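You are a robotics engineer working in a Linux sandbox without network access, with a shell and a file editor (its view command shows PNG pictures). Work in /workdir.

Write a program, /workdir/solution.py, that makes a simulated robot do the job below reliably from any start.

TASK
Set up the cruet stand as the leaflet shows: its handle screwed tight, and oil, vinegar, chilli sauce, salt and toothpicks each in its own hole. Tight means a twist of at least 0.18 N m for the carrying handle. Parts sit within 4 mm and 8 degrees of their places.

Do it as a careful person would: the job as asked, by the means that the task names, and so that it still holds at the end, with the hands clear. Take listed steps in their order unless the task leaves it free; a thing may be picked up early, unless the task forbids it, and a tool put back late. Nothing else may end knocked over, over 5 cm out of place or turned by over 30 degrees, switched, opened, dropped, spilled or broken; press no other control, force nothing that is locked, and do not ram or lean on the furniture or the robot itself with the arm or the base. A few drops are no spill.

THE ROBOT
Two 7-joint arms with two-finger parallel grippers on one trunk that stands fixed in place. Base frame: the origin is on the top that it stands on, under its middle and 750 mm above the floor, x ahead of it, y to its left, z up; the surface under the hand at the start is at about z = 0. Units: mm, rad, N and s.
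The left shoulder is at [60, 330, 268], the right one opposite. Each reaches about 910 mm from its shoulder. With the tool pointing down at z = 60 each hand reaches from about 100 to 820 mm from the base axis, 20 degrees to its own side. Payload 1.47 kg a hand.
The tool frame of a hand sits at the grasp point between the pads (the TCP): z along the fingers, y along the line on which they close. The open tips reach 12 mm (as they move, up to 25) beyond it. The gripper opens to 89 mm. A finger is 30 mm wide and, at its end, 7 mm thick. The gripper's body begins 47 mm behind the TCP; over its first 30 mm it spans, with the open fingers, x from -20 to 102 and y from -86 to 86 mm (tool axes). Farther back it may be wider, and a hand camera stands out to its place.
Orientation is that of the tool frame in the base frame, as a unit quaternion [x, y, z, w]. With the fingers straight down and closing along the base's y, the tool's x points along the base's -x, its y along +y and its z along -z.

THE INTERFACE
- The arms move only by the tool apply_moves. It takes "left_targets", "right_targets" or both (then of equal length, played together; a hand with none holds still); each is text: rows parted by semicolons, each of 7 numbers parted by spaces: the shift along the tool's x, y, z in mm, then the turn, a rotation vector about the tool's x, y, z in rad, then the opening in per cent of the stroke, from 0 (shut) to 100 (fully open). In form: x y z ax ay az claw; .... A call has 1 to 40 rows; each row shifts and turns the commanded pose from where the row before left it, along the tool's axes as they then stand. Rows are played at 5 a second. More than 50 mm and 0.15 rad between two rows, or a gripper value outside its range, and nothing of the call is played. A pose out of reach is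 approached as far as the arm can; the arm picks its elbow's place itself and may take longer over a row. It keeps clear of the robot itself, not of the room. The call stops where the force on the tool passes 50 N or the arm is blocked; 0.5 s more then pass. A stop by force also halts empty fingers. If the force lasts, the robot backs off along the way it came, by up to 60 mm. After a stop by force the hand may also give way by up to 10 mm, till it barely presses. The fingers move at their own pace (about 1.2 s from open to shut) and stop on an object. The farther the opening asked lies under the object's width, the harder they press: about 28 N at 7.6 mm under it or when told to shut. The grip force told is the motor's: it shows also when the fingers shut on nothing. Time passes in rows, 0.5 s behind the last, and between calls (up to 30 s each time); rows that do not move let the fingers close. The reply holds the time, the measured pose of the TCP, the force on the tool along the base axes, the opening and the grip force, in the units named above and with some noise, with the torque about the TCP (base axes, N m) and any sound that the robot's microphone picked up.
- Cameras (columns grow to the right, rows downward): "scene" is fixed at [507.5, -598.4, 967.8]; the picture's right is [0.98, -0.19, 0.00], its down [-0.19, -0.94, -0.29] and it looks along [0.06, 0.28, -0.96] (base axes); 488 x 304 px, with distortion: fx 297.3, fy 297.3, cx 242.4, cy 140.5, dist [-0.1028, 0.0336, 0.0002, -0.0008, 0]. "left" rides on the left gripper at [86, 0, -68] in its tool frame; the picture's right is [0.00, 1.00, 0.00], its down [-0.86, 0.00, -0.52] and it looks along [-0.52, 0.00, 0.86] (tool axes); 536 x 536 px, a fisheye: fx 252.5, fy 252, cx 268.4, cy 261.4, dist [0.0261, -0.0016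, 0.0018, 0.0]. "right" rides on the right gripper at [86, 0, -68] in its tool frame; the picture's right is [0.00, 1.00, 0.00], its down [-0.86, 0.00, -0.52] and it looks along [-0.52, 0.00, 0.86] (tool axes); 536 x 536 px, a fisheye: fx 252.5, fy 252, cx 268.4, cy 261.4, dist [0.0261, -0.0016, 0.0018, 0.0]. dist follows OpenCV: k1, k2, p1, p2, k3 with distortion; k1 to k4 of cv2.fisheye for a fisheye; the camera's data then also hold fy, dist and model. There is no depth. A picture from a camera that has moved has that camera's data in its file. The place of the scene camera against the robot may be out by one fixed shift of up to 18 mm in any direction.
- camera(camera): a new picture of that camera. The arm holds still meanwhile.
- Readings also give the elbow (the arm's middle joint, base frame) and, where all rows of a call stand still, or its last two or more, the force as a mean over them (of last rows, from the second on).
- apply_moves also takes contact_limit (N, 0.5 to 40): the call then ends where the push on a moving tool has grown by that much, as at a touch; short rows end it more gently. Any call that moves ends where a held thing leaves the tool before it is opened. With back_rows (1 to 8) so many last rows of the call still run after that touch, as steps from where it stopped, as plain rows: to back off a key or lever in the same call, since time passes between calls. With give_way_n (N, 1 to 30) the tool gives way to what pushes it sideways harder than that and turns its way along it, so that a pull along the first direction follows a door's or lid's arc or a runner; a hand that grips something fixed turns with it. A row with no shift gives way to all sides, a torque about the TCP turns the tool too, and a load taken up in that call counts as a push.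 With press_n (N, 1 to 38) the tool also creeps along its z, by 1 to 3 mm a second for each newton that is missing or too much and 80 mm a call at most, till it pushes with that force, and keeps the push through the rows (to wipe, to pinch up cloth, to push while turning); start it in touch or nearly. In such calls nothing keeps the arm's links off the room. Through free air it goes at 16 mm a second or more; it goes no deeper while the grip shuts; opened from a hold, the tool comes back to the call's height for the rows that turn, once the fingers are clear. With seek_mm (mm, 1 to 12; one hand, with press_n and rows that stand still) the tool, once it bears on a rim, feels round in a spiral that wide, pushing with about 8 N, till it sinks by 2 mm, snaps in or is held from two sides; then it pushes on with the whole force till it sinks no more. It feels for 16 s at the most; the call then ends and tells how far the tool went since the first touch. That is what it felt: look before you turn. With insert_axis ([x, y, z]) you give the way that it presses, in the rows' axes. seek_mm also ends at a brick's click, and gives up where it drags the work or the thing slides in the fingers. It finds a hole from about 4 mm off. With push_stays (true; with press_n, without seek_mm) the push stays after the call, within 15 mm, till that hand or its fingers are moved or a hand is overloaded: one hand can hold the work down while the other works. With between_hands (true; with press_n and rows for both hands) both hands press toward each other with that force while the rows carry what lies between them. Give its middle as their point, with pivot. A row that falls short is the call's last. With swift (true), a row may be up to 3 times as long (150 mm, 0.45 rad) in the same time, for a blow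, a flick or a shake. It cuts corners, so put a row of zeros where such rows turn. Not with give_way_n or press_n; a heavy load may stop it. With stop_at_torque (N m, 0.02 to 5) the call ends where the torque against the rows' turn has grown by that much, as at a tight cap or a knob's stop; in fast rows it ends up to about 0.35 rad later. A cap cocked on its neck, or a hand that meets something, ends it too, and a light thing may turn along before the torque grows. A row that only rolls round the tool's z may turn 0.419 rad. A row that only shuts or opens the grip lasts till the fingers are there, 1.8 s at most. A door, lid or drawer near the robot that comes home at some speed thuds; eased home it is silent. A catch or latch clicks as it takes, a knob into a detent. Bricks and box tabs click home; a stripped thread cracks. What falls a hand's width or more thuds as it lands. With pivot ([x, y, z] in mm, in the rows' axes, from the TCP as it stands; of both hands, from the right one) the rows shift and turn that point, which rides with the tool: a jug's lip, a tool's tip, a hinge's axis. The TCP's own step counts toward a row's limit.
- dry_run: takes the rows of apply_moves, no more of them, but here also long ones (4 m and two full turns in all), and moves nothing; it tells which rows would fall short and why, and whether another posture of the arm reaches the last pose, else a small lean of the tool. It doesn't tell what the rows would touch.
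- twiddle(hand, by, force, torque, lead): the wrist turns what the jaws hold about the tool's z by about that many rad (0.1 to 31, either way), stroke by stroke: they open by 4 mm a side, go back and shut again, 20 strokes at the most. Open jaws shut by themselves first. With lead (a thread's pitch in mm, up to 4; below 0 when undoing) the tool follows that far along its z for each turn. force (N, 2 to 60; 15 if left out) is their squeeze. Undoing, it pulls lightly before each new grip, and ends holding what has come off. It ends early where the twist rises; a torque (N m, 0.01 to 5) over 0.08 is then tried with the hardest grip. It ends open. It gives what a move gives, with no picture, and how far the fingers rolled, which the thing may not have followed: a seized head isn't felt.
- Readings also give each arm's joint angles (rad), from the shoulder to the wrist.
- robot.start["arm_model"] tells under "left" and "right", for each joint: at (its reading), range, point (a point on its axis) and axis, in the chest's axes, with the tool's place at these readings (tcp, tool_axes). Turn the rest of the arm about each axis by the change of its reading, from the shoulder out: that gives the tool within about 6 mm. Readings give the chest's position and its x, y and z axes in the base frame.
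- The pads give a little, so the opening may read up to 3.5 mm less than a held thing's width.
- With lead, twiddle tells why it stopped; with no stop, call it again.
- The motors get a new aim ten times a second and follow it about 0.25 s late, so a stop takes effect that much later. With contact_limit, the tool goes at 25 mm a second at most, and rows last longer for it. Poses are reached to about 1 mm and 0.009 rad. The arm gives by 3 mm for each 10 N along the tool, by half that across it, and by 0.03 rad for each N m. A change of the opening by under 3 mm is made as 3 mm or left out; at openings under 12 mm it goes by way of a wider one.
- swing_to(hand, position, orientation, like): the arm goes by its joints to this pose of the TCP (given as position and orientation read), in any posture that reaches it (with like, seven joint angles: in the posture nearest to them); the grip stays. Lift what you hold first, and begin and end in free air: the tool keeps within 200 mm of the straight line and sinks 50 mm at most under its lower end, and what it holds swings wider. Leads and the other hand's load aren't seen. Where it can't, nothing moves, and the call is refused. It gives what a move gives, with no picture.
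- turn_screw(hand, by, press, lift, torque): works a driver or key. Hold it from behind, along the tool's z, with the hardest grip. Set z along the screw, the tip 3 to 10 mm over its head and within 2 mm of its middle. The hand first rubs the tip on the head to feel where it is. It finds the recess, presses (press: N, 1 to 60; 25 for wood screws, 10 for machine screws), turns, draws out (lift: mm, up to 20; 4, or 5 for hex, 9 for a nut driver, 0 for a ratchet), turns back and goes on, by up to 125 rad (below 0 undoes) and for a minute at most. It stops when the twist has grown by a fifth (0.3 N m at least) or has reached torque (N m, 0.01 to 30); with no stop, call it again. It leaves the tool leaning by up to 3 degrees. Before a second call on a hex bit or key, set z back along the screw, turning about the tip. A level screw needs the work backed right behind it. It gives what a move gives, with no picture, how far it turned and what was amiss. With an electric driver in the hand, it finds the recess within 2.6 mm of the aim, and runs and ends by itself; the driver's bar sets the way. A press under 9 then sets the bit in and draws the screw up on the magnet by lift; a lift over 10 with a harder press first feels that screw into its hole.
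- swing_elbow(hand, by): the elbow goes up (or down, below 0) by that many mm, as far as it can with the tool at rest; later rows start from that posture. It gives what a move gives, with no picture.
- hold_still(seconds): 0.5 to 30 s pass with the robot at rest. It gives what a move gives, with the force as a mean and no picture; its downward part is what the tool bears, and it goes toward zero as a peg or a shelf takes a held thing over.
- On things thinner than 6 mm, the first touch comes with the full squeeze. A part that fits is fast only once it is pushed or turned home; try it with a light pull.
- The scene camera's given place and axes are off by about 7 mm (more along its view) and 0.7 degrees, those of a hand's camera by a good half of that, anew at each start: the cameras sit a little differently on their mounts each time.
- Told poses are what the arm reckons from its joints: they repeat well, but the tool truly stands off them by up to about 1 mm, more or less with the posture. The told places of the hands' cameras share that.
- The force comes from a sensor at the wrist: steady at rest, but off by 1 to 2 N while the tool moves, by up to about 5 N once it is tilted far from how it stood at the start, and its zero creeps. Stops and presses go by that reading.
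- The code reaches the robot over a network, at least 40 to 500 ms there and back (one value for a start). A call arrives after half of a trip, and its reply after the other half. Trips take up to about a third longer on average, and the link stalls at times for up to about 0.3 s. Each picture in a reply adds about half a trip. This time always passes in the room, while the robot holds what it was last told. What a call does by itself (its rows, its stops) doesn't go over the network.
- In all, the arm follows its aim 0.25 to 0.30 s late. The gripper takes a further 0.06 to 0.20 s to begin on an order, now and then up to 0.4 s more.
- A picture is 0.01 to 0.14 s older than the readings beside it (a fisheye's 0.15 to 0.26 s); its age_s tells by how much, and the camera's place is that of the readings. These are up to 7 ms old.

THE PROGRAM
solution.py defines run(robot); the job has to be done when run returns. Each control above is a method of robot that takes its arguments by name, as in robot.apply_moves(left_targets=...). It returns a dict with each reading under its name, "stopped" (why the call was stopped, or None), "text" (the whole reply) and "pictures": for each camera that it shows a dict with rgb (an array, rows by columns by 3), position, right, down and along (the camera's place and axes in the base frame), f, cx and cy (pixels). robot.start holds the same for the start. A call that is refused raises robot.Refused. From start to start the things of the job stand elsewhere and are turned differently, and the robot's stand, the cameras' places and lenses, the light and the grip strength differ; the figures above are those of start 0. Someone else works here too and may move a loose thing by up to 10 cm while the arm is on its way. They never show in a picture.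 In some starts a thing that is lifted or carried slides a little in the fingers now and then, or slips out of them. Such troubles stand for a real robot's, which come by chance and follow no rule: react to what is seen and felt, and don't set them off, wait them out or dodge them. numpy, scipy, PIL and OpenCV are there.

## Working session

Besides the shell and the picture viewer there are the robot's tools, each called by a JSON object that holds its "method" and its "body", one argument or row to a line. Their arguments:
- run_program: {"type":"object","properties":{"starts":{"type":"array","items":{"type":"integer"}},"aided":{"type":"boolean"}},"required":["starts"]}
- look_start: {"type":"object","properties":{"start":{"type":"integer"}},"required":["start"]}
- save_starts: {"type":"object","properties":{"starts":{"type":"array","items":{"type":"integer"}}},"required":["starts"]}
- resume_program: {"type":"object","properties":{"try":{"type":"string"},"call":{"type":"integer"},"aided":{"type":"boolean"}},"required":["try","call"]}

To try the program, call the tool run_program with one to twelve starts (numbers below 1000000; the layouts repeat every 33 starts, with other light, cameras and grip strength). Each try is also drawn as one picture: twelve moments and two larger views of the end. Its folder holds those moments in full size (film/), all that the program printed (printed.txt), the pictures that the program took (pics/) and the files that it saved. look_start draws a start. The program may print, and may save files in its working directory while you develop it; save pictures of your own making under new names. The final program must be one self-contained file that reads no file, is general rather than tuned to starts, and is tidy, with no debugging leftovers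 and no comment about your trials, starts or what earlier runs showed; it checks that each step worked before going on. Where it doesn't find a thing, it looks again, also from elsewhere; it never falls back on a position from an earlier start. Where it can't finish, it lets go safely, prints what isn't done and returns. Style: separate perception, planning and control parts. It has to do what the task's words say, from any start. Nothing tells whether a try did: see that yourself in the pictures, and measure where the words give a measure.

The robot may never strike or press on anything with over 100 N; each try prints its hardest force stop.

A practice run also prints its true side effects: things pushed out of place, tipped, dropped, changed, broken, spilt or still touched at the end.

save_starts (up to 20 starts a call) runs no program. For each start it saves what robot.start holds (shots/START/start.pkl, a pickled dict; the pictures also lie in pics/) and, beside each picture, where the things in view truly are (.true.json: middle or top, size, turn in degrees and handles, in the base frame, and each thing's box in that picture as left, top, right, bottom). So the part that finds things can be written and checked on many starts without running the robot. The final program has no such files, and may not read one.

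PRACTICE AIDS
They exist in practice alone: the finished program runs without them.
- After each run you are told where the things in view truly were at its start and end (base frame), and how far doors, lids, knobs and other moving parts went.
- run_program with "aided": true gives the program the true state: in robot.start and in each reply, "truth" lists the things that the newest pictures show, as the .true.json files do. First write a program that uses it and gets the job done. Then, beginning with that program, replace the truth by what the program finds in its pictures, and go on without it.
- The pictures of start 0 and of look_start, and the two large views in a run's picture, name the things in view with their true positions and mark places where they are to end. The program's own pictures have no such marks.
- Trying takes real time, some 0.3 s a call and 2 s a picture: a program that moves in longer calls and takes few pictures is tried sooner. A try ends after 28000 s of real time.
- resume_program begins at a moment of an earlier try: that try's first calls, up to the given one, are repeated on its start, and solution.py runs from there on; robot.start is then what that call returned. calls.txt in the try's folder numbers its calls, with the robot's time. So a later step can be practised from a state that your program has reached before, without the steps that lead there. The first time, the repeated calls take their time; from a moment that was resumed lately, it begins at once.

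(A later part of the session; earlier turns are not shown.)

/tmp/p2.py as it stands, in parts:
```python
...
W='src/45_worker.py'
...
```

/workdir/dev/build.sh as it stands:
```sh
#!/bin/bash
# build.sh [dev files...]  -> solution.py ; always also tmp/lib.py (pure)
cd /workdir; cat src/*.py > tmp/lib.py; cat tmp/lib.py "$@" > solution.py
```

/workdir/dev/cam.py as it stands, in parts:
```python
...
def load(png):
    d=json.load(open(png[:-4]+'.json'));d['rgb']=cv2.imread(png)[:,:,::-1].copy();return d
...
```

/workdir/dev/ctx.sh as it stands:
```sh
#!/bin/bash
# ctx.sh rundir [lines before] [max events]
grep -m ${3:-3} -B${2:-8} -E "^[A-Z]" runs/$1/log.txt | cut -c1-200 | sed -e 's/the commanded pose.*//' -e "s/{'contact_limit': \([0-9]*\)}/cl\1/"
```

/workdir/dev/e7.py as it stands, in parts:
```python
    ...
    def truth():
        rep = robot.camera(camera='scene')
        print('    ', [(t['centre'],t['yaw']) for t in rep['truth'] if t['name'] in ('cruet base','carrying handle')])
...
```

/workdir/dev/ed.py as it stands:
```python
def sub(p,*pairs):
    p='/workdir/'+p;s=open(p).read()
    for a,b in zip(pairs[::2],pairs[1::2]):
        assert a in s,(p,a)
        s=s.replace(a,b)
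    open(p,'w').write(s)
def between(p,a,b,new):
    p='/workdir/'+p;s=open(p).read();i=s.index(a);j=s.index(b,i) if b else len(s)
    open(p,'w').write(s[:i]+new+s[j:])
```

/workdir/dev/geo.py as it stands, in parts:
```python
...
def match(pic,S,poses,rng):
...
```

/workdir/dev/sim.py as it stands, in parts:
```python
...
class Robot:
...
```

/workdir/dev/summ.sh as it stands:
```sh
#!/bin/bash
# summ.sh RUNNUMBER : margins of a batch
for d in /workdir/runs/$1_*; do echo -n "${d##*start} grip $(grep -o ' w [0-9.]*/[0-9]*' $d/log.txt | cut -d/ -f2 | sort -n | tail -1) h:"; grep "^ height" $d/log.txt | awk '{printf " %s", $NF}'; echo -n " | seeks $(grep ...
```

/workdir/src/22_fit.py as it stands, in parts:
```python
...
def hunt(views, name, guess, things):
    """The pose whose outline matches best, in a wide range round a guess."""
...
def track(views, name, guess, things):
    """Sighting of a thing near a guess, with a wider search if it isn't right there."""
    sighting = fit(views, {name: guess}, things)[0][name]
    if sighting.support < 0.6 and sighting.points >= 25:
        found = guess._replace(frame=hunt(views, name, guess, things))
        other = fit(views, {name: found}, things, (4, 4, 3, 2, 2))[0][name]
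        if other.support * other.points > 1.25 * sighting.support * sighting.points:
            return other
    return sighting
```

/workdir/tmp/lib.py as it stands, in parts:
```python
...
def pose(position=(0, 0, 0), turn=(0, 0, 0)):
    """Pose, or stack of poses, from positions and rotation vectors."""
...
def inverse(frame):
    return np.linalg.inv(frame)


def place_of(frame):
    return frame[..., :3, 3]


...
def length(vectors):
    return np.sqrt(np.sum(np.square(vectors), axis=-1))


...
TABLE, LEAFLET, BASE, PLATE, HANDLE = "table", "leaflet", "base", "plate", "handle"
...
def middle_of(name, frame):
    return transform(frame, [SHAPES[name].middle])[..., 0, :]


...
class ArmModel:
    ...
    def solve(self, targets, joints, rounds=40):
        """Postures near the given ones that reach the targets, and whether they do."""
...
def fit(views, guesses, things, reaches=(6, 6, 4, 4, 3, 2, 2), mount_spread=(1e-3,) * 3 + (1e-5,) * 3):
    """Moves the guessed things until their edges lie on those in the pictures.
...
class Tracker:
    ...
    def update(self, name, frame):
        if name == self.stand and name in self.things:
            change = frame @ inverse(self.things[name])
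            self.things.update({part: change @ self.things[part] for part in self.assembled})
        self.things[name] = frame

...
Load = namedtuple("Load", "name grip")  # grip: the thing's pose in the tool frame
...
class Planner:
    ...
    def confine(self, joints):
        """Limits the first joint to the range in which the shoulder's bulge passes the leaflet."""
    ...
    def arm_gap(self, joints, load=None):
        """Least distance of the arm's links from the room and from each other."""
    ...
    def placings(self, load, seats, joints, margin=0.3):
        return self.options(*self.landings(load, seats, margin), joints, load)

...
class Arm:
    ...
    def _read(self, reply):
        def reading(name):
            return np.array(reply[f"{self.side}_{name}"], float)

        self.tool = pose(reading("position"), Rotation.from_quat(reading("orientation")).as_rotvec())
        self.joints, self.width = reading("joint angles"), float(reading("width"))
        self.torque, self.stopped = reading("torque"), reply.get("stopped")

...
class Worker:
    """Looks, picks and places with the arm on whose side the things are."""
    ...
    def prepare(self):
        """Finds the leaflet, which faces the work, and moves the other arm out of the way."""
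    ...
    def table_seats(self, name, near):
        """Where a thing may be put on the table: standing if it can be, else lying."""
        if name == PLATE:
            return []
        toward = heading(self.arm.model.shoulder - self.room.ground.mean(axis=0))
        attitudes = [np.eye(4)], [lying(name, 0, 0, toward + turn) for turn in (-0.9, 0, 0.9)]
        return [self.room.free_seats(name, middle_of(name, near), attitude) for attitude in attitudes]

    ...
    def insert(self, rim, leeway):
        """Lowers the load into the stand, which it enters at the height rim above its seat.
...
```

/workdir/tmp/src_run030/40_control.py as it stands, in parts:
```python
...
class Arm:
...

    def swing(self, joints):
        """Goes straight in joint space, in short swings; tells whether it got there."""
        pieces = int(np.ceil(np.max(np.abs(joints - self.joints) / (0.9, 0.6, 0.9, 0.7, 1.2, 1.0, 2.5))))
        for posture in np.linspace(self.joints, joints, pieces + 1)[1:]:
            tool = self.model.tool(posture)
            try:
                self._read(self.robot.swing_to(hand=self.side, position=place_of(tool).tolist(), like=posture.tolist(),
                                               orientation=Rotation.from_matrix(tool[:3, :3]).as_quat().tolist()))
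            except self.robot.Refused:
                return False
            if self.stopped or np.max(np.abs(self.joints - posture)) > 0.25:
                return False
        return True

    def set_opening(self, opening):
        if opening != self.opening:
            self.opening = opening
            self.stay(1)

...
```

```bash
cd /workdir && dev/summ.sh 031 | grep .; for s in 160 168; do echo "--- $s"; dev/ctx.sh 031_start$s 14 1; done
```

```text
158 grip 29 h: 0.3 0.2 5.9 1.7 1.4 0.7 1.0 2.6 | seeks 0 strokes 10 runin 7 surveys 3 vos 2 refused 11 noroute 1 glidestops 0
159 grip 28 h: 0.3 0.5 5.5 2.2 2.1 0.4 0.6 1.8 | seeks 0 strokes 7 runin 6 surveys 4 vos 3 refused 0 noroute 0 glidestops 0
160 grip 21 h: 0.6 1.2 5.1 2.4 1.2 0.2 0.8 1.8 | seeks 0 strokes 10 runin 6 surveys 3 vos 2 refused 0 noroute 0 glidestops 0
161 grip 29 h: 0.4 1.3 5.6 2.4 1.6 0.3 0.8 2.0 | seeks 0 strokes 9 runin 7 surveys 2 vos 2 refused 0 noroute 0 glidestops 0
162 grip 27 h: -0.2 0.2 5.2 2.5 2.0 0.8 0.9 1.8 | seeks 0 strokes 8 runin 6 surveys 1 vos 2 refused 0 noroute 0 glidestops 0
163 grip 25 h: -0.4 0.1 5.7 2.0 2.0 0.8 0.9 1.9 | seeks 0 strokes 7 runin 6 surveys 1 vos 2 refused 0 noroute 0 glidestops 0
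164 grip 28 h: -0.3 0.3 5.5 2.5 1.7 0.4 1.0 1.7 | seeks 0 strokes 7 runin 6 surveys 1 vos 2 refused 0 noroute 0 glidestops 0
165 grip 22 h: 19.0 1.1 0.4 5.4 3.7 1.7 0.1 1.1 1.6 | seeks 1 strokes 12 runin 6 surveys 3 vos 2 refused 1 noroute 0 glidestops 0
166 grip 23 h: -0.1 0.1 0.8 6.0 2.3 2.3 0.6 1.1 2.6 | seeks 0 strokes 11 runin 7 surveys 4 vos 3 refused 0 noroute 0 glidestops 0
167 grip 29 h: 0.1 -0.7 5.2 2.3 1.5 -2.7 1.3 1.7 | seeks 0 strokes 7 runin 6 surveys 2 vos 2 refused 0 noroute 0 glidestops 0
168 grip 29 h: 0.0 0.3 5.6 2.4 1.7 0.7 0.9 2.6 | seeks 0 strokes 7 runin 6 surveys 2 vos 2 refused 0 noroute 1 glidestops 0
169 grip 29 h: 0.2 -0.0 5.6 2.0 1.8 0.4 1.0 2.0 | seeks 0 strokes 11 runin 8 surveys 7 vos 3 refused 0 noroute 0 glidestops 1
--- 160
  #66 126s apply cl6 p [584.7, 476.3, 77.2] w 57.6/0 F [0.0, 0.2, -0.4] Tz 0.02  
 fit28 handle: [494.4 520.   14.4] yaw -25.7 lean 90.0 moved [-0.6 -0.   0.1] sup 0.66/92 err [ 1.  -0.9  0.4] truetilt 90
  #69 130s apply cl4 p [585.1, 476.4, 31.3] w 57.6/0 F [-0.2, 0.6, -0.2] Tz 0.05  
  #70 131s apply  p [585.3, 476.4, 31.7] w 28.0/20 F [-0.3, 0.4, 0.1] Tz 0.03  
  #71 135s apply  p [584.6, 476.7, 179.0] w 28.0/20 F [-0.2, 0.2, -0.9] Tz 0.01  
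 fit34 handle: [494.9 521.1 161.2] yaw -26.6 lean 89.4 moved [0.7 0.1 0.2] sup 0.52/27 err [ 1.1 -0.5  0.8] truetilt 90
 fit35 handle: [494.2 520.3 159.6] yaw -26.1 lean 88.5 moved [ 1.3 -0.4 -0.3] sup 0.52/27 err [ 0.6 -0.9  0. ] truetilt 90
 == set_down
 == carry
 route 0.0s 1
  #74 139s swing  p [582.3, 470.5, 186.0] w 28.0/20 F [0.1, 0.2, -1.0] Tz 0.02 dq 0.01 q [ 0.1  0.8 -0.3  1.1 -0.3  1.8  0.8]  
  #75 141s swing  p [557.5, 485.0, 195.3] w 28.0/20 F [-0.1, 0.3, -0.9] Tz 0.02 dq 0.01 q [ 0.3  0.7 -0.6  1.4 -0.3  1.6  2.2]  
 fit41 handle: [545.5 496.6  95.2] yaw 134.5 lean 0.4 moved [-0.4  0.2  0.3] sup 0.44/27 err [ 0.7 -0.1  1.2] truetilt 1
 fit42 handle: [543.  498.8  94.4] yaw 134.9 lean 1.8 moved [-0.5  0.1  2.8] sup 0.44/27 err [-0.5  0.9  0.4] truetilt 1
Setback: the handle has shifted too far in the fingers.
--- 168
 == take_hold handle
 transfers 5.5s [(10.3, 45, 45), (10.3, 45, 45)]
 route 0.0s 1
  #70 161s swing  p [387.2, -364.6, 185.4] w 35.7/0 F [-0.1, 0.5, -0.2] Tz 0.03 dq 0.09 q [ 1.6 -1.2 -1.4  2.1 -0.7  1.8  1.8]  
  #71 164s swing  p [457.7, -504.4, 180.2] w 35.7/0 F [0.1, 0.4, -0.3] Tz 0.04 dq 0.01 q [ 1.8 -1.1 -1.8  1.4 -0.5  2.   0.9]  
  #73 165s apply  p [457.4, -504.2, 180.0] w 45.6/0 F [-0.1, 0.7, -0.3] Tz 0.05  
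 fit26 handle: [ 387.3 -431.2   14. ] yaw -46.4 lean 90.0 moved [-0.6  0.5  0.2] sup 0.74/140 err [ 0.2 -0.  -0. ] truetilt 90
  #76 171s apply cl6 p [456.9, -503.6, 76.8] w 45.6/0 F [0.0, 0.2, -0.5] Tz 0.02  
 fit31 handle: [ 386.9 -431.3   14.4] yaw -46.1 lean 90.0 moved [-0.2  0.1  0.4] sup 0.71/89 err [0.  0.1 0.4] truetilt 90
  #79 175s apply cl4 p [457.1, -503.4, 32.2] w 45.6/0 F [0.4, 0.4, -0.3] Tz 0.06  
  #80 177s apply  p [457.1, -503.5, 32.1] w 27.5/28 F [0.1, 0.3, -0.4] Tz 0.05  
  #81 180s apply  p [457.6, -503.7, 180.2] w 27.5/28 F [0.0, 0.0, -1.0] Tz 0.0  
 fit36 handle: [ 386.5 -433.5  162. ] yaw -44.7 lean 89.6 moved [ 0.1 -1.1 -0.1] sup 0.57/28 err [-0.4 -1.1  0.3] truetilt 90
 fit37 handle: [ 396.1 -428.4  187.2] yaw -52.5 lean 113.4 moved [-0.2  0.1 -0.7] sup 0.41/81 err [0.8 2.6 3.4] truetilt 90
Setback: the handle has shifted too far in the fingers.
```

```bash
cd /workdir && grep -n -B16 "shifted too far" runs/031_start169/log.txt | cut -c1-190; echo; dev/ctx.sh 031_start158 24 1
```

```text
164- fit71 handle: [ 621.6 -393.4   14.1] yaw 84.2 lean 90.0 moved [0.1 0.6 0.5] sup 0.53/132 err [ 0.2 -0.7  0.1] truetilt 90
165-  #107 236s apply {'contact_limit': 4} p [625.4, -353.2, 31.7] w 38.7/0 F [0.0, -0.2, 0.3] Tz 0.0  
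166-  #108 238s apply  p [626.3, -352.2, 35.0] w 9.9/28 F [-0.2, 1.4, 4.8] Tz 0.04  
167-  #109 241s apply  p [625.2, -353.6, 180.1] w 9.9/28 F [0.1, 0.3, 0.0] Tz 0.01  
168- fit77 handle: [ 620.5 -394.7  158.9] yaw 84.1 lean 89.8 moved [0.1 0.  0.6] sup 0.41/54 err [0.2 3.  1.1] truetilt 90
169- fit78 handle: [ 621.7 -398.1  158.7] yaw 84.9 lean 89.7 moved [ 0.1  0.9 -0. ] sup 0.58/50 err [ 0.5 -0.3  1. ] truetilt 90
170- == set_down
171- == carry
172- route 0.0s 1
173-  #112 246s swing  p [585.8, -355.1, 109.3] w 9.6/28 F [-0.6, -0.1, -0.9] Tz -0.02 dq 0.04 q [ 0.2  0.6 -0.3  1.6  0.3  1.4 -1.8]  
174-  #113 248s swing  p [626.2, -358.9, 180.4] w 9.9/28 F [-0.4, -0.2, -1.1] Tz -0.03 dq 0.01 q [-0.4  0.6 -0.   1.5  0.9  1.6 -2.2]  
175- fit84 handle: [ 626.8 -339.3  135.8] yaw 90.0 lean 0.7 moved [ 0.  -0.2  0.1] sup 0.51/51 err [-0.  -1.7 -0.2] truetilt 1
176- fit85 handle: [ 628.5 -334.9  134.2] yaw 91.7 lean 1.3 moved [-0.1 -0.1  0.4] sup 0.43/53 err [ 0.8  1.  -1.8] truetilt 1
177-  #117 256s apply {'contact_limit': 6} p [626.7, -358.3, 58.7] w 9.9/28 F [-0.6, -0.4, -0.8] Tz -0.06  
178- fit90 handle: [ 627.6 -337.6   14.7] yaw 90.0 lean 0.4 moved [0.  0.3 0.2] sup 0.42/52 err [ 0.3 -0.9 -0.3] truetilt 1
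179- fit91 handle: [ 628.6 -336.4   14.7] yaw 91.8 lean 1.3 moved [0.  0.2 0. ] sup 0.45/51 err [ 0.8 -0.3 -0.3] truetilt 1
180:Setback: the handle has shifted too far in the fingers.

 fit27 handle: [ 633.9 -102.7   14. ] yaw -89.2 lean 90.0 moved [-0.3  0.   0. ] sup 0.77/113 err [ 0.6 -0.7  0. ] truetilt 90
  #72 149s apply cl4 p [635.2, -198.0, 31.8] w 57.8/0 F [-0.2, 0.4, -0.3] Tz -0.01  
  #73 150s apply  p [635.1, -197.8, 31.9] w 28.1/28 F [-0.1, 0.4, 0.2] Tz -0.01  
  #74 154s apply  p [635.2, -198.4, 179.9] w 28.1/28 F [0.0, 0.4, -0.7] Tz -0.01  
 fit33 handle: [ 633.9 -102.7  160.6] yaw -89.2 lean 88.7 moved [0.1 0.7 0.4] sup 0.64/96 err [-0.3 -0.7 -0.2] truetilt 90
 == set_down
 == carry
 route 0.0s 1
  #77 159s swing  p [593.7, -334.1, 352.6] w 28.1/28 F [0.0, 0.3, -0.3] Tz -0.02 dq 0.01 q [-2.1 -0.3  1.7  1.7  0.8  1.4 -1. ]  
   REFUSED swing_to it found no way there; nothing moved
 route 0.0s 1
   REFUSED swing_to it found no way there; nothing moved
 route 0.0s 1
   REFUSED swing_to it found no way there; nothing moved
 route 0.0s 1
   REFUSED swing_to it found no way there; nothing moved
 route 0.0s 1
   REFUSED swing_to it found no way there; nothing moved
 route 0.0s 1
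   REFUSED swing_to it found no way there; nothing moved
 route 0.0s 1
   REFUSED swing_to it found no way there; nothing moved
 route 0.0s 1
   REFUSED swing_to it found no way there; nothing moved
Setback: no clear way was found.
```

```bash
cd /workdir && sed -n 70,92p runs/031_start158/calls.txt | cut -c1-330; grep -n -A30 "no clear way" runs/031_start158/log.txt | cut -c1-170; grep -n -B3 -A3 REFUSED runs/031_start158/log.txt | tail -24 | cut -c1-170
```

```text
70 145.8 s hold_still
71 146.0 s camera
72 149.0 s apply_moves
73 150.5 s apply_moves
74 153.8 s apply_moves
75 155.0 s hold_still
76 155.2 s camera
77 158.6 s swing_to
78 162.4 s swing_to
79 163.8 s swing_to
80 165.4 s swing_to
81 166.6 s hold_still
82 166.8 s camera
83 169.3 s swing_to
84 170.7 s swing_to
85 172.2 s swing_to
86 173.4 s hold_still
87 173.6 s camera
88 176.2 s swing_to
89 177.4 s hold_still
90 177.6 s camera
91 182.2 s swing_to
92 183.4 s hold_still
118:Setback: no clear way was found.
119- == survey
120- route 0.0s 1
121-  #78 162s swing  p [440.6, -296.5, 312.8] w 28.1/28 F [-0.4, -0.2, -0.5] Tz -0.05 dq 0.09 q [-2.1  0.3  2.   2.   0.4  1.6 -1.3]  
122-  #79 164s swing  p [311.2, -313.2, 309.7] w 28.1/28 F [-0.4, 0.3, -0.7] Tz 0.0 dq 0.03 q [-2.2  0.8  2.3  2.3 -0.1  1.7 -1.5]  
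123-  #80 165s swing  p [260.9, -393.3, 309.9] w 28.1/29 F [-0.4, 0.3, -0.4] Tz -0.01 dq 0.01 q [-2.3  1.3  2.7  2.5 -0.6  1.8 -1.8]  
124- route 0.0s 1
125-  #83 169s swing  p [338.3, -332.3, 319.8] w 28.1/28 F [0.0, 0.4, -0.6] Tz 0.0 dq 0.09 q [-2.1  0.9  2.5  2.3 -0.4  1.7 -1.7]  
126-  #84 171s swing  p [434.8, -277.1, 312.5] w 28.1/28 F [-0.3, 0.8, -0.3] Tz 0.01 dq 0.11 q [-2.   0.4  2.3  2.  -0.3  1.5 -1.7]  
127-  #85 172s swing  p [536.9, -220.9, 310.1] w 28.1/28 F [0.3, 0.2, -0.5] Tz -0.01 dq 0.08 q [-1.9 -0.   2.1  1.8 -0.1  1.3 -1.6]  
128- route 0.0s 1
129-  #88 176s swing  p [581.0, -39.2, 310.3] w 28.1/28 F [-0.2, 0.4, -0.2] Tz -0.02 dq 0.05 q [-1.9 -0.5  2.2  1.3  0.3  1.4 -2.2]  
130- route 0.0s 1
131-  #91 182s swing  p [717.5, -235.0, 332.3] w 28.1/28 F [0.1, 0.4, -0.4] Tz -0.02 dq 0.11 q [-2.6 -0.8  2.2  0.8  0.6  1.6  0.2]  
132- route 0.0s 1
133-  #94 186s swing  p [543.4, -526.5, 309.9] w 28.1/28 F [-0.4, 0.8, -0.5] Tz 0.01 dq 0.01 q [-2.6 -0.6  1.8  1.4  0.6  1.7 -0.5]  
134- fit39 plate: [ 453.6 -359.6   41.6] yaw 178.6 lean 0.1 moved [ 0.4 -0.1 -0.5] sup 0.87/1775 err [ 0.6 -1.7 -0.4] truetilt 0
135- fit40 oil: [ 520.5 -143.5   -0.4] yaw 0.6 lean 0.1 moved [ 0.2 -0.3  0.1] sup 0.88/534 err [ 0.4 -1.5 -0.8] truetilt 0
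136- fit41 vinegar: [ 612.9 -449.8    0.1] yaw 0.5 lean 0.0 moved [ 0.3 -0.4  0.1] sup 0.89/592 err [ 0.8 -1.8 -0.2] truetilt 0
137- fit42 chilli sauce: [ 717.  -356.     0.2] yaw 0.3 lean 0.0 moved [-0.4 -0.4 -0. ] sup 0.82/599 err [-0.  -2.  -0.1] truetilt 0
138- fit43 toothpicks: [ 741.3 -235.9    0.3] yaw -3.2 lean 0.0 moved [-0.1 -0.1 -0. ] sup 0.88/362 err [ 0.3 -0.9  1.3] truetilt 0
139- fit44 salt: [ 673.  -275.1    0.5] yaw -0.4 lean 0.0 moved [-0.  -0.3 -0. ] sup 0.86/606 err [ 0.  -1.1  1.4] truetilt 0
140- == set_down
141- == carry
142- route 0.0s 1
143-  #97 197s swing  p [486.0, -554.1, 389.0] w 28.1/28 F [-0.2, 0.0, 0.0] Tz -0.02 dq 0.01 q [-2.3 -0.2  1.5  1.6  0.5  1.6  0. ]  
144-   REFUSED swing_to it found no way there; nothing moved
145- route 0.0s 1
146-   REFUSED swing_to it found no way there; nothing moved
147- route 0.0s 1
148-   REFUSED swing_to it found no way there; nothing moved
109:   REFUSED swing_to it found no way there; nothing moved
110- route 0.0s 1
111:   REFUSED swing_to it found no way there; nothing moved
112- route 0.0s 1
113:   REFUSED swing_to it found no way there; nothing moved
114- route 0.0s 1
115:   REFUSED swing_to it found no way there; nothing moved
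116- route 0.0s 1
117:   REFUSED swing_to it found no way there; nothing moved
118-Setback: no clear way was found.
119- == survey
120- route 0.0s 1
--
141- == carry
142- route 0.0s 1
143-  #97 197s swing  p [486.0, -554.1, 389.0] w 28.1/28 F [-0.2, 0.0, 0.0] Tz -0.02 dq 0.01 q [-2.3 -0.2  1.5  1.6  0.5  1.6  0. ]  
144:   REFUSED swing_to it found no way there; nothing moved
145- route 0.0s 1
146:   REFUSED swing_to it found no way there; nothing moved
147- route 0.0s 1
148:   REFUSED swing_to it found no way there; nothing moved
149- route 0.0s 1
150-  #98 200s swing  p [442.5, -602.8, 333.1] w 28.1/28 F [0.1, 0.1, -0.1] Tz 0.0 dq 0.04 q [-2.3  0.2  1.5  1.8  0.4  1.4  0.4]  
151-  #99 202s swing  p [427.0, -589.5, 250.1] w 28.1/28 F [0.3, -0.4, -0.2] Tz 0.05 dq 0.04 q [-2.3  0.6  1.5  2.   0.3  1.2  0.9]  
```

```bash
cd /workdir && cat > tmp/hunts.py <<'E'
import sys,pickle,glob,re;sys.path[:0]=['/workdir/tmp','/workdir/dev']
from lib import *
for d in sorted(glob.glob('runs/0[23]*_start*')):
    if d<'runs/026': continue
    fits=pickle.load(open(d+'/fits.pkl','rb'));L={}
    for l in open(d+'/log.txt'):
        m=re.match(r' fit(\d+) ([a-z ]+): .* lean ([\d.]+) .* sup ([\d.]+)/(\d+) err \[(.*)\] truetilt (\d+)',l)
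        if m: L[int(m[1])]=(m[2],float(m[3])-float(m[7]),float(m[4]),int(m[5]),length(np.array(m[6].split(),float)))
    for i,f in enumerate(fits):
        if f['a']==((4,4,3,2,2),) and len(f['views'])==1 and i in L and i-1 in L:
            a,b=L[i-1],L[i]
            take=b[2]*b[3]>1.25*a[2]*a[3];c=b if take else a
            ok=c[2]>.45 and c[3]>=25
            if (take and ok) or (ok and (c[4]>4 or abs(c[1])>5)) or (not ok and min(a[4],b[4])<4):
                print(d[5:],i,a[0][:5],f"first {a[2]:.2f}/{a[3]} e{a[4]:.0f} l{a[1]:.0f} | hunt {b[2]:.2f}/{b[3]} e{b[4]:.0f} l{b[1]:.0f}",'TAKE' if take else '','ok' if ok else 'REJ')
E
python tmp/hunts.py
```

```text
027_start132 15 plate first 0.31/276 e5 l3 | hunt 0.92/279 e1 l0 TAKE ok
027_start132 34 handl first 0.31/62 e4 l-3 | hunt 0.71/68 e1 l0 TAKE ok
027_start132 233 tooth first 0.47/49 e4 l2 | hunt 0.87/60 e1 l1 TAKE ok
027_start133 129 handl first 0.21/63 e8 l-12 | hunt 0.66/65 e1 l-0 TAKE ok
027_start135 67 handl first 0.42/118 e4 l0 | hunt 0.58/118 e1 l0 TAKE ok
027_start135 143 plate first 0.55/281 e2 l0 | hunt 0.97/281 e1 l0 TAKE ok
027_start136 112 base first 0.49/299 e8 l0 | hunt 0.78/292 e13 l0 TAKE ok
030_start152 19 plate first 0.59/290 e2 l1 | hunt 0.90/291 e0 l-0 TAKE ok
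030_start152 258 salt first 0.47/86 e9 l2 | hunt 0.90/91 e1 l-1 TAKE ok
030_start155 195 chill first 0.42/91 e14 l-1 | hunt 0.85/106 e2 l0 TAKE ok
030_start157 180 salt first 0.55/84 e2 l2 | hunt 0.86/79 e2 l1 TAKE ok
031_start160 42 handl first 0.44/27 e1 l-1 | hunt 0.44/27 e1 l1  REJ
031_start165 29 handl first 0.17/66 e8 l-11 | hunt 0.67/64 e1 l0 TAKE ok
031_start166 58 handl first 0.29/65 e5 l-5 | hunt 0.54/67 e1 l1 TAKE ok
031_start166 158 plate first 0.32/255 e4 l0 | hunt 0.89/261 e1 l0 TAKE ok
031_start167 174 tooth first 0.51/65 e3 l2 | hunt 0.79/56 e2 l-0 TAKE ok
031_start167 198 salt first 0.45/73 e6 l2 | hunt 0.99/82 e2 l-0 TAKE ok
031_start168 37 handl first 0.57/28 e1 l-0 | hunt 0.41/81 e4 l23 TAKE REJ
031_start169 78 handl first 0.41/54 e3 l-0 | hunt 0.58/50 e1 l-0 TAKE ok
031_start169 91 handl first 0.42/52 e1 l-1 | hunt 0.45/51 e1 l0  REJ
031_start169 150 plate first 0.19/288 e1 l0 | hunt 0.96/288 e1 l0 TAKE ok
031_start169 162 plate first 0.57/288 e2 l0 | hunt 0.96/290 e2 l0 TAKE ok
```

```bash
cd /workdir && sed -n 146,160p runs/031_start158/log.txt | cut -c1-170; ls runs/031_start158 | grep -v view; grep -h -B4 -A4 REFUSED runs/031_start165/log.txt runs/030_start150/log.txt runs/030_start156/log.txt runs/027_start132/log.txt | cut -c1-170
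```

```text
   REFUSED swing_to it found no way there; nothing moved
 route 0.0s 1
   REFUSED swing_to it found no way there; nothing moved
 route 0.0s 1
  #98 200s swing  p [442.5, -602.8, 333.1] w 28.1/28 F [0.1, 0.1, -0.1] Tz 0.0 dq 0.04 q [-2.3  0.2  1.5  1.8  0.4  1.4  0.4]  
  #99 202s swing  p [427.0, -589.5, 250.1] w 28.1/28 F [0.3, -0.4, -0.2] Tz 0.05 dq 0.04 q [-2.3  0.6  1.5  2.   0.3  1.2  0.9]  
  #100 203s swing  p [436.8, -513.0, 191.7] w 28.1/28 F [-0.3, -0.9, 0.2] Tz 0.02 dq 0.04 q [-2.2  1.   1.4  2.2  0.2  1.1  1.3]  
 fit45 handle: [ 445.4 -499.4   94.2] yaw 59.9 lean 0.0 moved [-0.2 -0.1 -0.8] sup 0.59/99 err [-0.6 -0.4 -0.8] truetilt 1
 fit46 handle: [ 445.4 -499.9   94.3] yaw 59.2 lean 0.5 moved [ 0.3  0.1 -0.7] sup 0.57/98 err [-0.8 -0.4 -0.7] truetilt 1
  #104 210s apply {'contact_limit': 6} p [435.7, -514.2, 112.6] w 28.1/28 F [-0.1, -0.6, 0.1] Tz 0.01  
 fit48 handle: [ 444.2 -499.    15.6] yaw 59.9 lean 0.8 moved [0.  0.4 0.2] sup 0.62/99 err [-0.2 -0.7 -0.4] truetilt 1
  #107 212s apply {'contact_limit': 6} p [436.9, -513.7, 112.1] w 28.1/28 F [-0.3, -1.0, 0.1] Tz 0.01  
 == lower
  #108 215s apply {'contact_limit': 4} p [437.4, -513.2, 97.3] w 28.1/27 F [0.3, -0.2, 1.3] Tz 0.01 STOP stopped in row 8 (right hand): touch; the commanded pose now lies
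 height handle 0.2
calls.txt
film
film.png
fits.pkl
log.txt
pics
printed.txt
solution.py
 == set_down
 == carry
 route 0.0s 1
  #97 212s swing  p [321.1, -475.1, 191.2] w 27.6/21 F [0.2, 0.0, -1.5] Tz 0.02 dq 0.11 q [ 1.   0.  -1.9  2.2  0.5  1.6 -1. ]  
   REFUSED swing_to it found no way there; nothing moved
 route 0.0s 1
  #98 215s swing  p [336.5, -456.0, 196.0] w 27.6/21 F [0.1, 0.2, -1.5] Tz 0.0 dq 0.07 q [ 1.2  0.4 -2.2  2.4  0.8  1.6  0.5]  
 fit43 handle: [ 340.7 -441.1   94.1] yaw 60.4 lean 0.7 moved [-0.  -0.7 -0.6] sup 0.71/107 err [-0.9 -1.5  0.1] truetilt 1
  #102 221s apply {'contact_limit': 6} p [336.7, -454.6, 117.6] w 27.6/21 F [-0.1, 0.5, -1.3] Tz -0.02  
--
 == carry
 route 3.2s 4
  #341 666s swing  p [342.4, 418.4, 228.0] w 33.6/21 F [0.0, 0.2, -0.9] Tz 0.01 dq 0.07 q [-1.4 -0.8  0.8  2.4  0.5  1.5 -0.6]  
  #342 668s swing  p [397.0, 343.6, 165.3] w 33.6/21 F [-0.1, 0.6, -0.8] Tz 0.03 dq 0.00 q [-1.3 -0.2  1.3  2.3 -0.   1.3 -1. ]  
   REFUSED swing_to it found no way there; nothing moved
 route 0.1s 2
   REFUSED swing_to it found no way there; nothing moved
 route 3.4s 2
  #343 675s swing  p [471.1, 263.8, 242.0] w 33.6/21 F [0.0, 0.3, -1.2] Tz -0.02 dq 0.04 q [-0.4 -0.3  0.6  2.3  0.   1.  -2.2]  
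  #344 676s swing  p [453.5, 255.1, 181.1] w 33.6/21 F [0.0, 0.4, -1.1] Tz -0.02 dq 0.00 q [ 0.3 -0.2  0.   2.5 -0.2  0.8 -1.9]  
 fit176 salt: [455.9 257.3 109.9] yaw -178.3 lean 0.3 moved [0.7 0.4 0.5] sup 0.96/74 err [-0.2  0.4  1.8] truetilt 0
--
 fit183 salt: [495.4 227.8 107.7] yaw -1.2 lean 0.1 moved [0.4 0.4 0.3] sup 0.97/80 err [ 0.3 -0.1  1.6] truetilt 0
 == insert
 == carry
 route 0.1s 2
   REFUSED swing_to it found no way there; nothing moved
 route 0.1s 2
  #303 498s swing  p [464.9, 298.4, 204.6] w 33.6/28 F [-0.2, -0.4, -1.2] Tz 0.02 dq 0.02 q [-1.7  0.6  1.9  2.3 -0.6  1.2 -0.5]  
  #304 501s swing  p [420.0, 338.4, 180.7] w 33.6/27 F [0.0, -0.5, -0.8] Tz 0.02 dq 0.02 q [-1.7  1.1  2.   2.4 -0.9  1.4 -2.4]  
 fit185 salt: [418.7 338.9 108.9] yaw 87.5 lean 0.5 moved [ 0.2 -0.1 -0.2] sup 0.94/81 err [ 0.  -0.1  1.8] truetilt 0
--
 == set_down
 == carry
 route 0.0s 1
  #103 200s swing  p [321.6, -474.3, 191.3] w 27.6/28 F [0.5, -0.2, -0.4] Tz 0.06 dq 0.06 q [ 1.   0.  -1.9  2.3  0.5  1.6 -1. ]  
   REFUSED swing_to it found no way there; nothing moved
 route 0.0s 1
  #104 203s swing  p [337.0, -455.2, 195.4] w 27.6/28 F [0.0, 0.1, -1.2] Tz 0.01 dq 0.07 q [ 1.2  0.4 -2.2  2.4  0.8  1.6  0.5]  
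 fit46 handle: [ 342.6 -440.    94.4] yaw 60.8 lean 1.4 moved [ 0.3 -0.7 -0.5] sup 0.63/106 err [-0.6 -1.5 -0.6] truetilt 1
  #108 209s apply {'contact_limit': 6} p [337.0, -454.0, 116.4] w 27.6/28 F [0.2, -0.2, -0.4] Tz 0.03  
```

```bash
cd /workdir && cat > tmp/ref.py <<'E'
import sys;sys.path.insert(0,'/workdir/dev')
import sim;from sim import *
np.set_printoptions(precision=2)
fits=pickle.load(open('runs/031_start158/fits.pkl','rb'))
R=Robot(26);W[0]=R;w=Worker(R);w.prepare()
w.things.update(fits[33]['things']);w.things[HANDLE]=fits[33]['res'][HANDLE][0]
w.room.uncertain=False;w.room.ground=np.array([middle_of(n,f)*(1,1,0) for n,f in R.truth.items() if n!=LEAFLET])
v=[pickle.load(open(f,'rb')) for f in sorted(glob.glob('runs/031_start158/view*.pkl'))];v=[x for x in v if x['call']==76][0]
print([l[:150] for l in open('runs/031_start158/log.txt') if l.startswith(('  #62','  #63','  #64','  #65','  #61'))])
p=v['pic'];told=pose(p['position']);told[:3,:3]=np.transpose([p['right'],p['down'],p['along']])
tool=fits[33]['guesses'][HANDLE][1]@pose(-12*Z)
import re
q=[l for l in open('runs/031_start158/log.txt') if ' q [' in l and int(l.split()[0][1:])<76][-1];q=np.array(q.split(' q [')[1].split(']')[0].split(),float)
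q=w.arm.model.solve(tool[None],q)[0][0];w.arm.joints=q;w.arm.tool=tool;print(q)
w.planner.confine(q);w.load=Load(HANDLE,inverse(tool)@w.things[HANDLE]);w.origin=R.truth[HANDLE]
seats=w.table_seats(HANDLE,w.origin)[0]
failed=[]
for o in w.planner.placings(w.load,seats,q):
    if len(failed)<10 and all(length((o.joints-f)[:3])>.5 for f in failed):
        failed.append(o.joints);print(round(o.cost,1),o.joints,place_of(o.way[0]),'gap',w.planner.arm_gap(o.joints,w.load).round(0))
print(w.arm.model.limits.T)
E
OMP_NUM_THREADS=1 python tmp/ref.py
```

```text
['  #62 133s swing  p [471.7, -355.5, 231.7] w 35.7/0 F [-0.7, 0.2, -0.3] Tz -0.01 dq 0.08 q [-1.9  0.2  1.9  2.1 -0.2  1.3 -2.1]  \n', '  #63 135s swing  p [542.2, -286.2, 244.8] w 35.7/0 F [-0.5, 0.1, 0.2] Tz -0.02 dq 0.03 q [-2.1 -0.3  1.9  1.8  0.4  1.3 -2.1]  \n', '  #64 136s swing  p [635.8, -198.4, 179.5] w 35.7/0 F [-0.3, 0.4, 0.0] Tz -0.03 dq 0.01 q [-2.2 -0.8  2.   1.6  1.1  1.4 -2. ]  \n']
[-2.19 -0.76  1.96  1.61  1.06  1.41 -2.01]
1.9 [-1.85  0.75  1.11  1.96  0.4   1.42  1.  ] [ 440.11 -514.51  191.19] gap 31.0
2.0 [-1.52  0.51  0.69  1.93  0.64  1.57  0.79] [ 440.11 -514.51  191.19] gap 31.0
2.1 [-2.26  0.31  1.33  2.4   0.99  1.17  0.79] [ 432.61 -510.26  191.19] gap 31.0
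2.1 [-2.22  1.04  1.44  2.23  0.16  1.06  1.3 ] [ 436.08 -512.88  191.19] gap 31.0
2.2 [-1.51  1.15  1.2   1.44 -0.03  1.9   1.12] [ 448.72 -514.45  191.19] gap 31.0
2.4 [-1.3   0.09  0.32  2.38  1.16  1.38  0.68] [ 432.61 -510.26  191.19] gap 31.0
2.9 [-1.14  1.03  0.82  1.17  0.07  2.15  0.82] [ 452.73 -512.76  191.19] gap 29.0
3.5 [-2.63  0.72  1.75  2.65  0.9   0.62  0.96] [ 429.94 -506.83  191.19] gap 31.0
4.0 [-1.77 -0.43  0.86  2.79  1.79  1.33  0.74] [ 428.25 -502.82  191.19] gap 31.0
4.1 [-2.57 -1.06  1.39  2.6   1.87  2.21  0.74] [ 429.94 -506.83  191.19] gap 31.0
[[-3.05 -2.02 -3.05 -0.05 -3.05 -1.66 -3.05]
 [-0.55  2.06  3.05  3.16  3.05  3.11  3.05]]
```

```bash
cd /workdir && cat > dev/e9.py <<'E'


def run(robot):
    np.set_printoptions(precision=2, suppress=True)
    start=dict(robot.start)
    arm=Arm(robot,'right');q0=arm.joints.copy();print(q0)
    goal=np.array([-1.85,0.75,1.11,1.96,0.4,1.42,1.0])
    def go(q,like=True):
        tool=arm.model.tool(q)
        try:
            r=robot.swing_to(hand='right',position=place_of(tool).tolist(),orientation=Rotation.from_matrix(tool[:3,:3]).as_quat().tolist(),**(dict(like=q.tolist()) if like else {}))
            arm._read(r);print('ok',q,place_of(tool),'got',arm.joints);return True
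        except robot.Refused as e: print('refused',q,place_of(tool),e);return False
    for s in (1,.75,.5,.4,.3,.2,.1):
        if go(q0+s*(goal-q0)): go(q0)
    for s in np.linspace(0,1,9)[1:]: go(q0+s*(goal-q0))
E
dev/build.sh dev/e9.py
```

```text
(no output)
```

{"method": "resume_program", "body": {
  "try": "031_start158",
  "call": 77,
  "aided": true
}}

```text
start 158: the program ran to its end; ended at 175 s after 17 calls; force stops 0; side effects: cr handle is still touched; picture: runs/032_start158/film.png
truly, at the start (base frame, mm): cruet base middle [453.0, -359.0, 37.0], turned 179.0 degrees; cruet plate middle [354.0, -525.0, 10.0], turned 135.0 degrees; olive oil cruet middle [520.0, -142.0, 63.0], turned 40.0 degrees; vinegar cruet middle [612.0, -448.0, 63.0], turned 143.0 degrees; chilli sauce cruet middle [717.0, -354.0, 48.0], turned -94.0 degrees; salt shaker middle [673.0, -274.0, 35.0], turned 84.0 degrees; toothpick holder middle [741.0, -235.0, 38.0], turned -52.0 degrees; carrying handle middle [634.0, -157.0, 14.0], turned -89.0 degrees; leaflet middle [289.0, -68.0, 133.0], turned 47.0 degrees
truly, at the end (base frame, mm): cruet base middle [453.0, -359.0, 37.0], turned 179.0 degrees; cruet plate middle [453.0, -358.0, 52.0], turned 179.0 degrees; olive oil cruet middle [520.0, -142.0, 63.0], turned 40.0 degrees; vinegar cruet middle [612.0, -448.0, 63.0], turned 143.0 degrees; chilli sauce cruet middle [717.0, -354.0, 48.0], turned -94.0 degrees; salt shaker middle [673.0, -274.0, 35.0], turned 84.0 degrees; toothpick holder middle [741.0, -235.0, 38.0], turned -52.0 degrees; carrying handle middle [446.0, -499.0, 150.0], turned -105.0 degrees
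[-2.08 -0.26  1.68  1.72  0.84  1.42 -1.01]
refused [-1.85  0.75  1.11  1.96  0.4   1.42  1.  ] [ 441.16 -515.91  191.21] it found no way there; nothing moved
refused [-1.91  0.5   1.25  1.9   0.51  1.42  0.5 ] [ 476.62 -517.87  277.32] it found no way there; nothing moved
refused [-1.96  0.24  1.39  1.84  0.62  1.42 -0.01] [ 514.24 -480.34  342.87] it found no way there; nothing moved
refused [-1.99  0.14  1.45  1.82  0.67  1.42 -0.21] [ 530.16 -456.42  359.42] it found no way there; nothing moved
refused [-2.01  0.04  1.51  1.79  0.71  1.42 -0.41] [ 546.4  -428.75  369.17] it found no way there; nothing moved
ok [-2.03 -0.06  1.56  1.77  0.75  1.42 -0.61] [ 562.66 -398.38  371.51] got [-2.08 -0.13  1.57  1.76  0.81  1.47 -0.64]
ok [-2.08 -0.26  1.68  1.72  0.84  1.42 -1.01] [ 593.56 -333.87  352.71] got [-2.08 -0.27  1.67  1.72  0.85  1.43 -1.01]
ok [-2.05 -0.16  1.62  1.74  0.8   1.42 -0.81] [ 578.55 -366.39  366.07] got [-2.05 -0.15  1.62  1.75  0.8   1.42 -0.81]
ok [-2.08 -0.26  1.68  1.72  0.84  1.42 -1.01] [ 593.56 -333.87  352.71] got [-2.08 -0.27  1.67  1.72  0.85  1.43 -1.01]
ok [-2.05 -0.14  1.61  1.75  0.79  1.42 -0.76] [ 574.64 -374.48  368.17] got [-2.06 -0.13  1.62  1.75  0.78  1.42 -0.76]
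ok [-2.02 -0.01  1.53  1.78  0.73  1.42 -0.51] [ 554.55 -413.84  371.3 ] got [-1.96  0.02  1.49  1.78  0.7   1.41 -0.49]
ok [-1.99  0.12  1.46  1.81  0.68  1.42 -0.26] [ 534.2  -449.81  362.52] got [-1.97  0.08  1.42  1.81  0.71  1.44 -0.28]
ok [-1.96  0.24  1.39  1.84  0.62  1.42 -0.01] [ 514.24 -480.34  342.87] got [-1.92  0.21  1.33  1.83  0.65  1.44 -0.02]
ok [-1.94  0.37  1.32  1.87  0.57  1.42  0.25] [ 495.03 -503.54  313.82] got [-1.92  0.34  1.29  1.87  0.59  1.44  0.22]
ok [-1.91  0.5   1.25  1.9   0.51  1.42  0.5 ] [ 476.62 -517.87  277.32] got [-1.87  0.46  1.21  1.9   0.54  1.44  0.47]
ok [-1.88  0.62  1.18  1.93  0.46  1.42  0.75] [ 458.81 -522.2   235.63] got [-1.84  0.58  1.13  1.93  0.49  1.44  0.72]
ok [-1.85  0.75  1.11  1.96  0.4   1.42  1.  ] [ 441.16 -515.91  191.21] got [-1.81  0.71  1.06  1.95  0.44  1.44  0.97]
```

```bash
cd /workdir && cat > tmp/e.py <<'E'
import sys;sys.path.insert(0,'/workdir/dev')
from ed import *
between('src/40_control.py','    def swing(self, joints):','    def set_opening(self',
'''    def swing(self, joints):
        """Goes straight in joint space, in short swings, or shorter ones if it has to; tells whether it got there."""
        for fineness in (1, 2.5, 6):
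            pieces = fineness * np.max(np.abs(joints - self.joints) / (0.9, 0.6, 0.9, 0.7, 1.2, 1.0, 2.5))
            with suppress(self.robot.Refused):
                return all(map(self._swing_once, np.linspace(self.joints, joints, int(np.ceil(pieces)) + 1)[1:]))
        return False

    def _swing_once(self, joints):
        tool = self.model.tool(joints)
        self._read(self.robot.swing_to(hand=self.side, position=place_of(tool).tolist(), like=joints.tolist(),
                                       orientation=Rotation.from_matrix(tool[:3, :3]).as_quat().tolist()))
        return not self.stopped and np.max(np.abs(self.joints - joints)) < 0.25

''')
sub('src/22_fit.py',"""        if other.support * other.points > 1.25 * sighting.support * sighting.points:
""","""        if other.support > sighting.support and other.support * other.points > 1.25 * sighting.support * sighting.points:
""")
sub('src/22_fit.py',"""    sighting = fit(views, {name: guess}, things)[0][name]
    if sighting.support < 0.6 and sighting.points >= 25:
        found = guess._replace(frame=hunt(views, name, guess, things))
        other = fit(views, {name: found}, things, (4, 4, 3, 2, 2))[0][name]
        if other.support > sighting.support and other.support * other.points > 1.25 * sighting.support * sighting.points:
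            return other
    return sighting
""","""    near = fit(views, {name: guess}, things)[0][name]
    if near.support < 0.6 and near.points >= 25:
        found = guess._replace(frame=hunt(views, name, guess, things))
        far = fit(views, {name: found}, things, (4, 4, 3, 2, 2))[0][name]
        if far.support > near.support and far.support * far.points > 1.25 * near.support * near.points:
            return far
    return near
""")
E
cat dev/ed.py; python tmp/e.py; grep -n -A16 "def swing" src/40_control.py; grep -E "fit[0-9]+ plate.*truetilt|stop_at_torque|^[A-Z]|strokes" runs/031_start160/log.txt | sed -n 1,60p | cut -c1-150 | awk '/strokes/{f=1} f' | head -44
```

```text
def sub(p,*pairs):
    p='/workdir/'+p;s=open(p).read()
    for a,b in zip(pairs[::2],pairs[1::2]):
        assert a in s,(p,a)
        s=s.replace(a,b)
    open(p,'w').write(s)
def between(p,a,b,new):
    p='/workdir/'+p;s=open(p).read();i=s.index(a);j=s.index(b,i) if b else len(s)
    open(p,'w').write(s[:i]+new+s[j:])
84:    def swing(self, joints):
85-        """Goes straight in joint space, in short swings, or shorter ones if it has to; tells whether it got there."""
86-        for fineness in (1, 2.5, 6):
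87-            pieces = fineness * np.max(np.abs(joints - self.joints) / (0.9, 0.6, 0.9, 0.7, 1.2, 1.0, 2.5))
88-            with suppress(self.robot.Refused):
89-                return all(map(self._swing_once, np.linspace(self.joints, joints, int(np.ceil(pieces)) + 1)[1:]))
90-        return False
91-
92-    def _swing_once(self, joints):
93-        tool = self.model.tool(joints)
94-        self._read(self.robot.swing_to(hand=self.side, position=place_of(tool).tolist(), like=joints.tolist(),
95-                                       orientation=Rotation.from_matrix(tool[:3, :3]).as_quat().tolist()))
96-        return not self.stopped and np.max(np.abs(self.joints - joints)) < 0.25
97-
98-    def set_opening(self, opening):
99-        if opening != self.opening:
100-            self.opening = opening
 strokes 0.7s [(6.5, 4.5)]
 fit82 plate: [403.  286.3  42.2] yaw 110.6 lean 0.0 moved [ 1.6 -0.2 -0. ] sup 0.92/260 err [ 2.  -0.7  0.2] truetilt 0
  #139 248s apply {'press_n': 6, 'stop_at_torque': 0.15} p [404.7, 286.2, 167.1] w 27.6/20 F [-1.4, 0.5, 6.2] Tz 0.01  
 strokes 1.1s [(7.0, 4.5)]
 fit88 plate: [405.9 285.5  42.2] yaw 110.6 lean 0.0 moved [ 2.9 -0.8 -0. ] sup 0.88/266 err [ 1.9 -0.5  0.2] truetilt 0
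  #150 272s apply {'press_n': 6, 'stop_at_torque': 0.15} p [407.4, 285.8, 167.3] w 27.6/20 F [2.4, 0.2, 4.7] Tz 0.02  
 strokes 1.1s [(6.9, 4.5)]
 fit94 plate: [408.3 285.1  42.1] yaw 109.8 lean 0.0 moved [ 2.5 -0.4 -0. ] sup 0.89/265 err [ 1.3 -0.9  0.1] truetilt 0
  #161 296s apply {'press_n': 6, 'stop_at_torque': 0.15} p [410.8, 284.9, 166.9] w 27.6/20 F [1.2, 0.5, 6.5] Tz 0.02  
 strokes 0.7s [(6.9, 4.5)]
 fit100 plate: [411.4 283.9  42.3] yaw 109.5 lean 0.0 moved [ 3.  -1.1  0.1] sup 0.89/266 err [ 1.4 -1.1  0.3] truetilt 0
  #172 319s apply {'press_n': 6, 'stop_at_torque': 0.15} p [412.1, 284.4, 167.4] w 28.0/20 F [-1.2, 0.1, 5.9] Tz 0.02  
 strokes 0.9s [(6.8, 4.5)]
 fit106 plate: [413.5 283.3  42.3] yaw 109.6 lean 0.0 moved [ 2.1 -0.6  0. ] sup 0.90/263 err [ 1.4 -0.7  0.3] truetilt 0
  #183 344s apply {'press_n': 6, 'stop_at_torque': 0.15} p [414.9, 282.9, 167.0] w 27.6/20 F [1.9, 0.4, 4.7] Tz 0.03  
 strokes 1.1s [(6.8, 4.5)]
 fit112 plate: [415.7 282.1  42.3] yaw 109.5 lean 0.1 moved [ 2.2 -1.2 -0. ] sup 0.90/263 err [ 1.7 -0.9  0.3] truetilt 0
  #194 367s apply {'press_n': 6, 'stop_at_torque': 0.15} p [414.7, 281.7, 167.6] w 27.6/20 F [-0.8, -1.1, 0.1] Tz -0.05 STOP stopped in row 13 (left h
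 strokes 0.7s [(6.5, 4.5)]
 fit118 plate: [416.4 281.7  42.2] yaw 112.7 lean 0.1 moved [ 0.8 -0.5 -0. ] sup 0.91/289 err [ 1.4 -0.3  0.2] truetilt 0
 strokes 1.0s [(6.3, 4.5)]
 fit124 plate: [420.2 281.4  42.2] yaw 112.1 lean 0.1 moved [ 3.8 -0.3 -0.1] sup 0.90/268 err [ 1.2 -0.6  0.2] truetilt 0
 strokes 0.9s [(6.3, 4.5)]
 fit130 plate: [423.1 281.5  42.2] yaw 110.1 lean 0.1 moved [2.9 0.1 0. ] sup 0.93/276 err [ 1.1 -0.4  0.2] truetilt 0
 strokes 1.0s [(6.1, 4.5)]
 fit136 plate: [426.7 283.6  42.1] yaw 107.5 lean 0.1 moved [ 3.6  2.  -0.1] sup 0.92/266 err [ 1.7 -0.4  0.1] truetilt 0
 fit142 plate: [428.7 284.1  42.1] yaw 106.2 lean 0.1 moved [1.9 0.6 0. ] sup 0.90/264 err [1.6 0.1 0.1] truetilt 0
Setback: the oil is not in the fingers.
 fit154 plate: [428.6 283.9  41.8] yaw 106.3 lean 0.1 moved [-0.  -0.2 -0.3] sup 0.86/1249 err [ 1.6 -0.1 -0.2] truetilt 0
 fit176 plate: [428.7 283.9  41.8] yaw 106.3 lean 0.1 moved [0. 0. 0.] sup 0.94/202 err [ 1.7 -0.1 -0.2] truetilt 0
 fit180 plate: [428.4 283.7  42.1] yaw 106.3 lean 0.1 moved [-0.2 -0.2  0.3] sup 0.94/195 err [ 1.4 -0.3  0.1] truetilt 0
 fit184 plate: [428.4 283.9  42.2] yaw 106.3 lean 0.1 moved [-0.   0.1  0.1] sup 0.91/247 err [ 1.4 -0.1  0.2] truetilt 0
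 fit199 plate: [428.5 283.3  42. ] yaw 106.2 lean 0.1 moved [ 0.1 -0.6 -0.2] sup 0.92/217 err [ 1.5 -0.7  0. ] truetilt 0
 fit203 plate: [428.2 283.5  42.1] yaw 106.2 lean 0.1 moved [-0.3  0.1  0.1] sup 0.86/204 err [ 1.2 -0.5  0.1] truetilt 0
 fit207 plate: [428.5 283.4  42.1] yaw 106.2 lean 0.1 moved [ 0.3 -0.1 -0. ] sup 0.90/215 err [ 1.5 -0.6  0.1] truetilt 0
 fit219 plate: [428.3 283.8  42.2] yaw 106.4 lean 0.1 moved [-0.2  0.4  0.2] sup 0.77/180 err [ 1.3 -0.2  0.2] truetilt 0
 fit223 plate: [427.6 284.   42.2] yaw 106.3 lean 0.1 moved [-0.7  0.3 -0.1] sup 0.74/152 err [0.6 0.  0.2] truetilt 0
 fit226 plate: [428.3 283.7  42.2] yaw 106.3 lean 0.1 moved [ 0.7 -0.3  0.1] sup 0.76/169 err [ 1.3 -0.3  0.2] truetilt 0
 fit235 plate: [428.6 283.5  42.1] yaw 106.0 lean 0.1 moved [ 0.3 -0.3 -0.1] sup 0.63/217 err [ 1.6 -0.5  0.1] truetilt 0
 fit238 plate: [428.3 283.6  42.1] yaw 106.1 lean 0.1 moved [-0.3  0.1 -0. ] sup 0.83/169 err [ 1.3 -0.4  0.1] truetilt 0
 fit240 plate: [428.1 283.7  42.1] yaw 105.8 lean 0.1 moved [-0.2  0.1 -0. ] sup 0.69/217 err [ 1.1 -0.3  0.1] truetilt 0
 fit246 plate: [428.7 283.9  42.1] yaw 105.9 lean 0.1 moved [0.6 0.1 0. ] sup 0.67/217 err [ 1.7 -0.1  0.1] truetilt 0
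 fit248 plate: [428.7 283.7  42.1] yaw 106.2 lean 0.1 moved [-0.1 -0.2 -0. ] sup 0.80/192 err [ 1.6 -0.3  0.1] truetilt 0
 fit249 plate: [428.7 283.9  42.1] yaw 106.1 lean 0.1 moved [0.  0.2 0. ] sup 0.76/211 err [ 1.7 -0.1  0.1] truetilt 0
```

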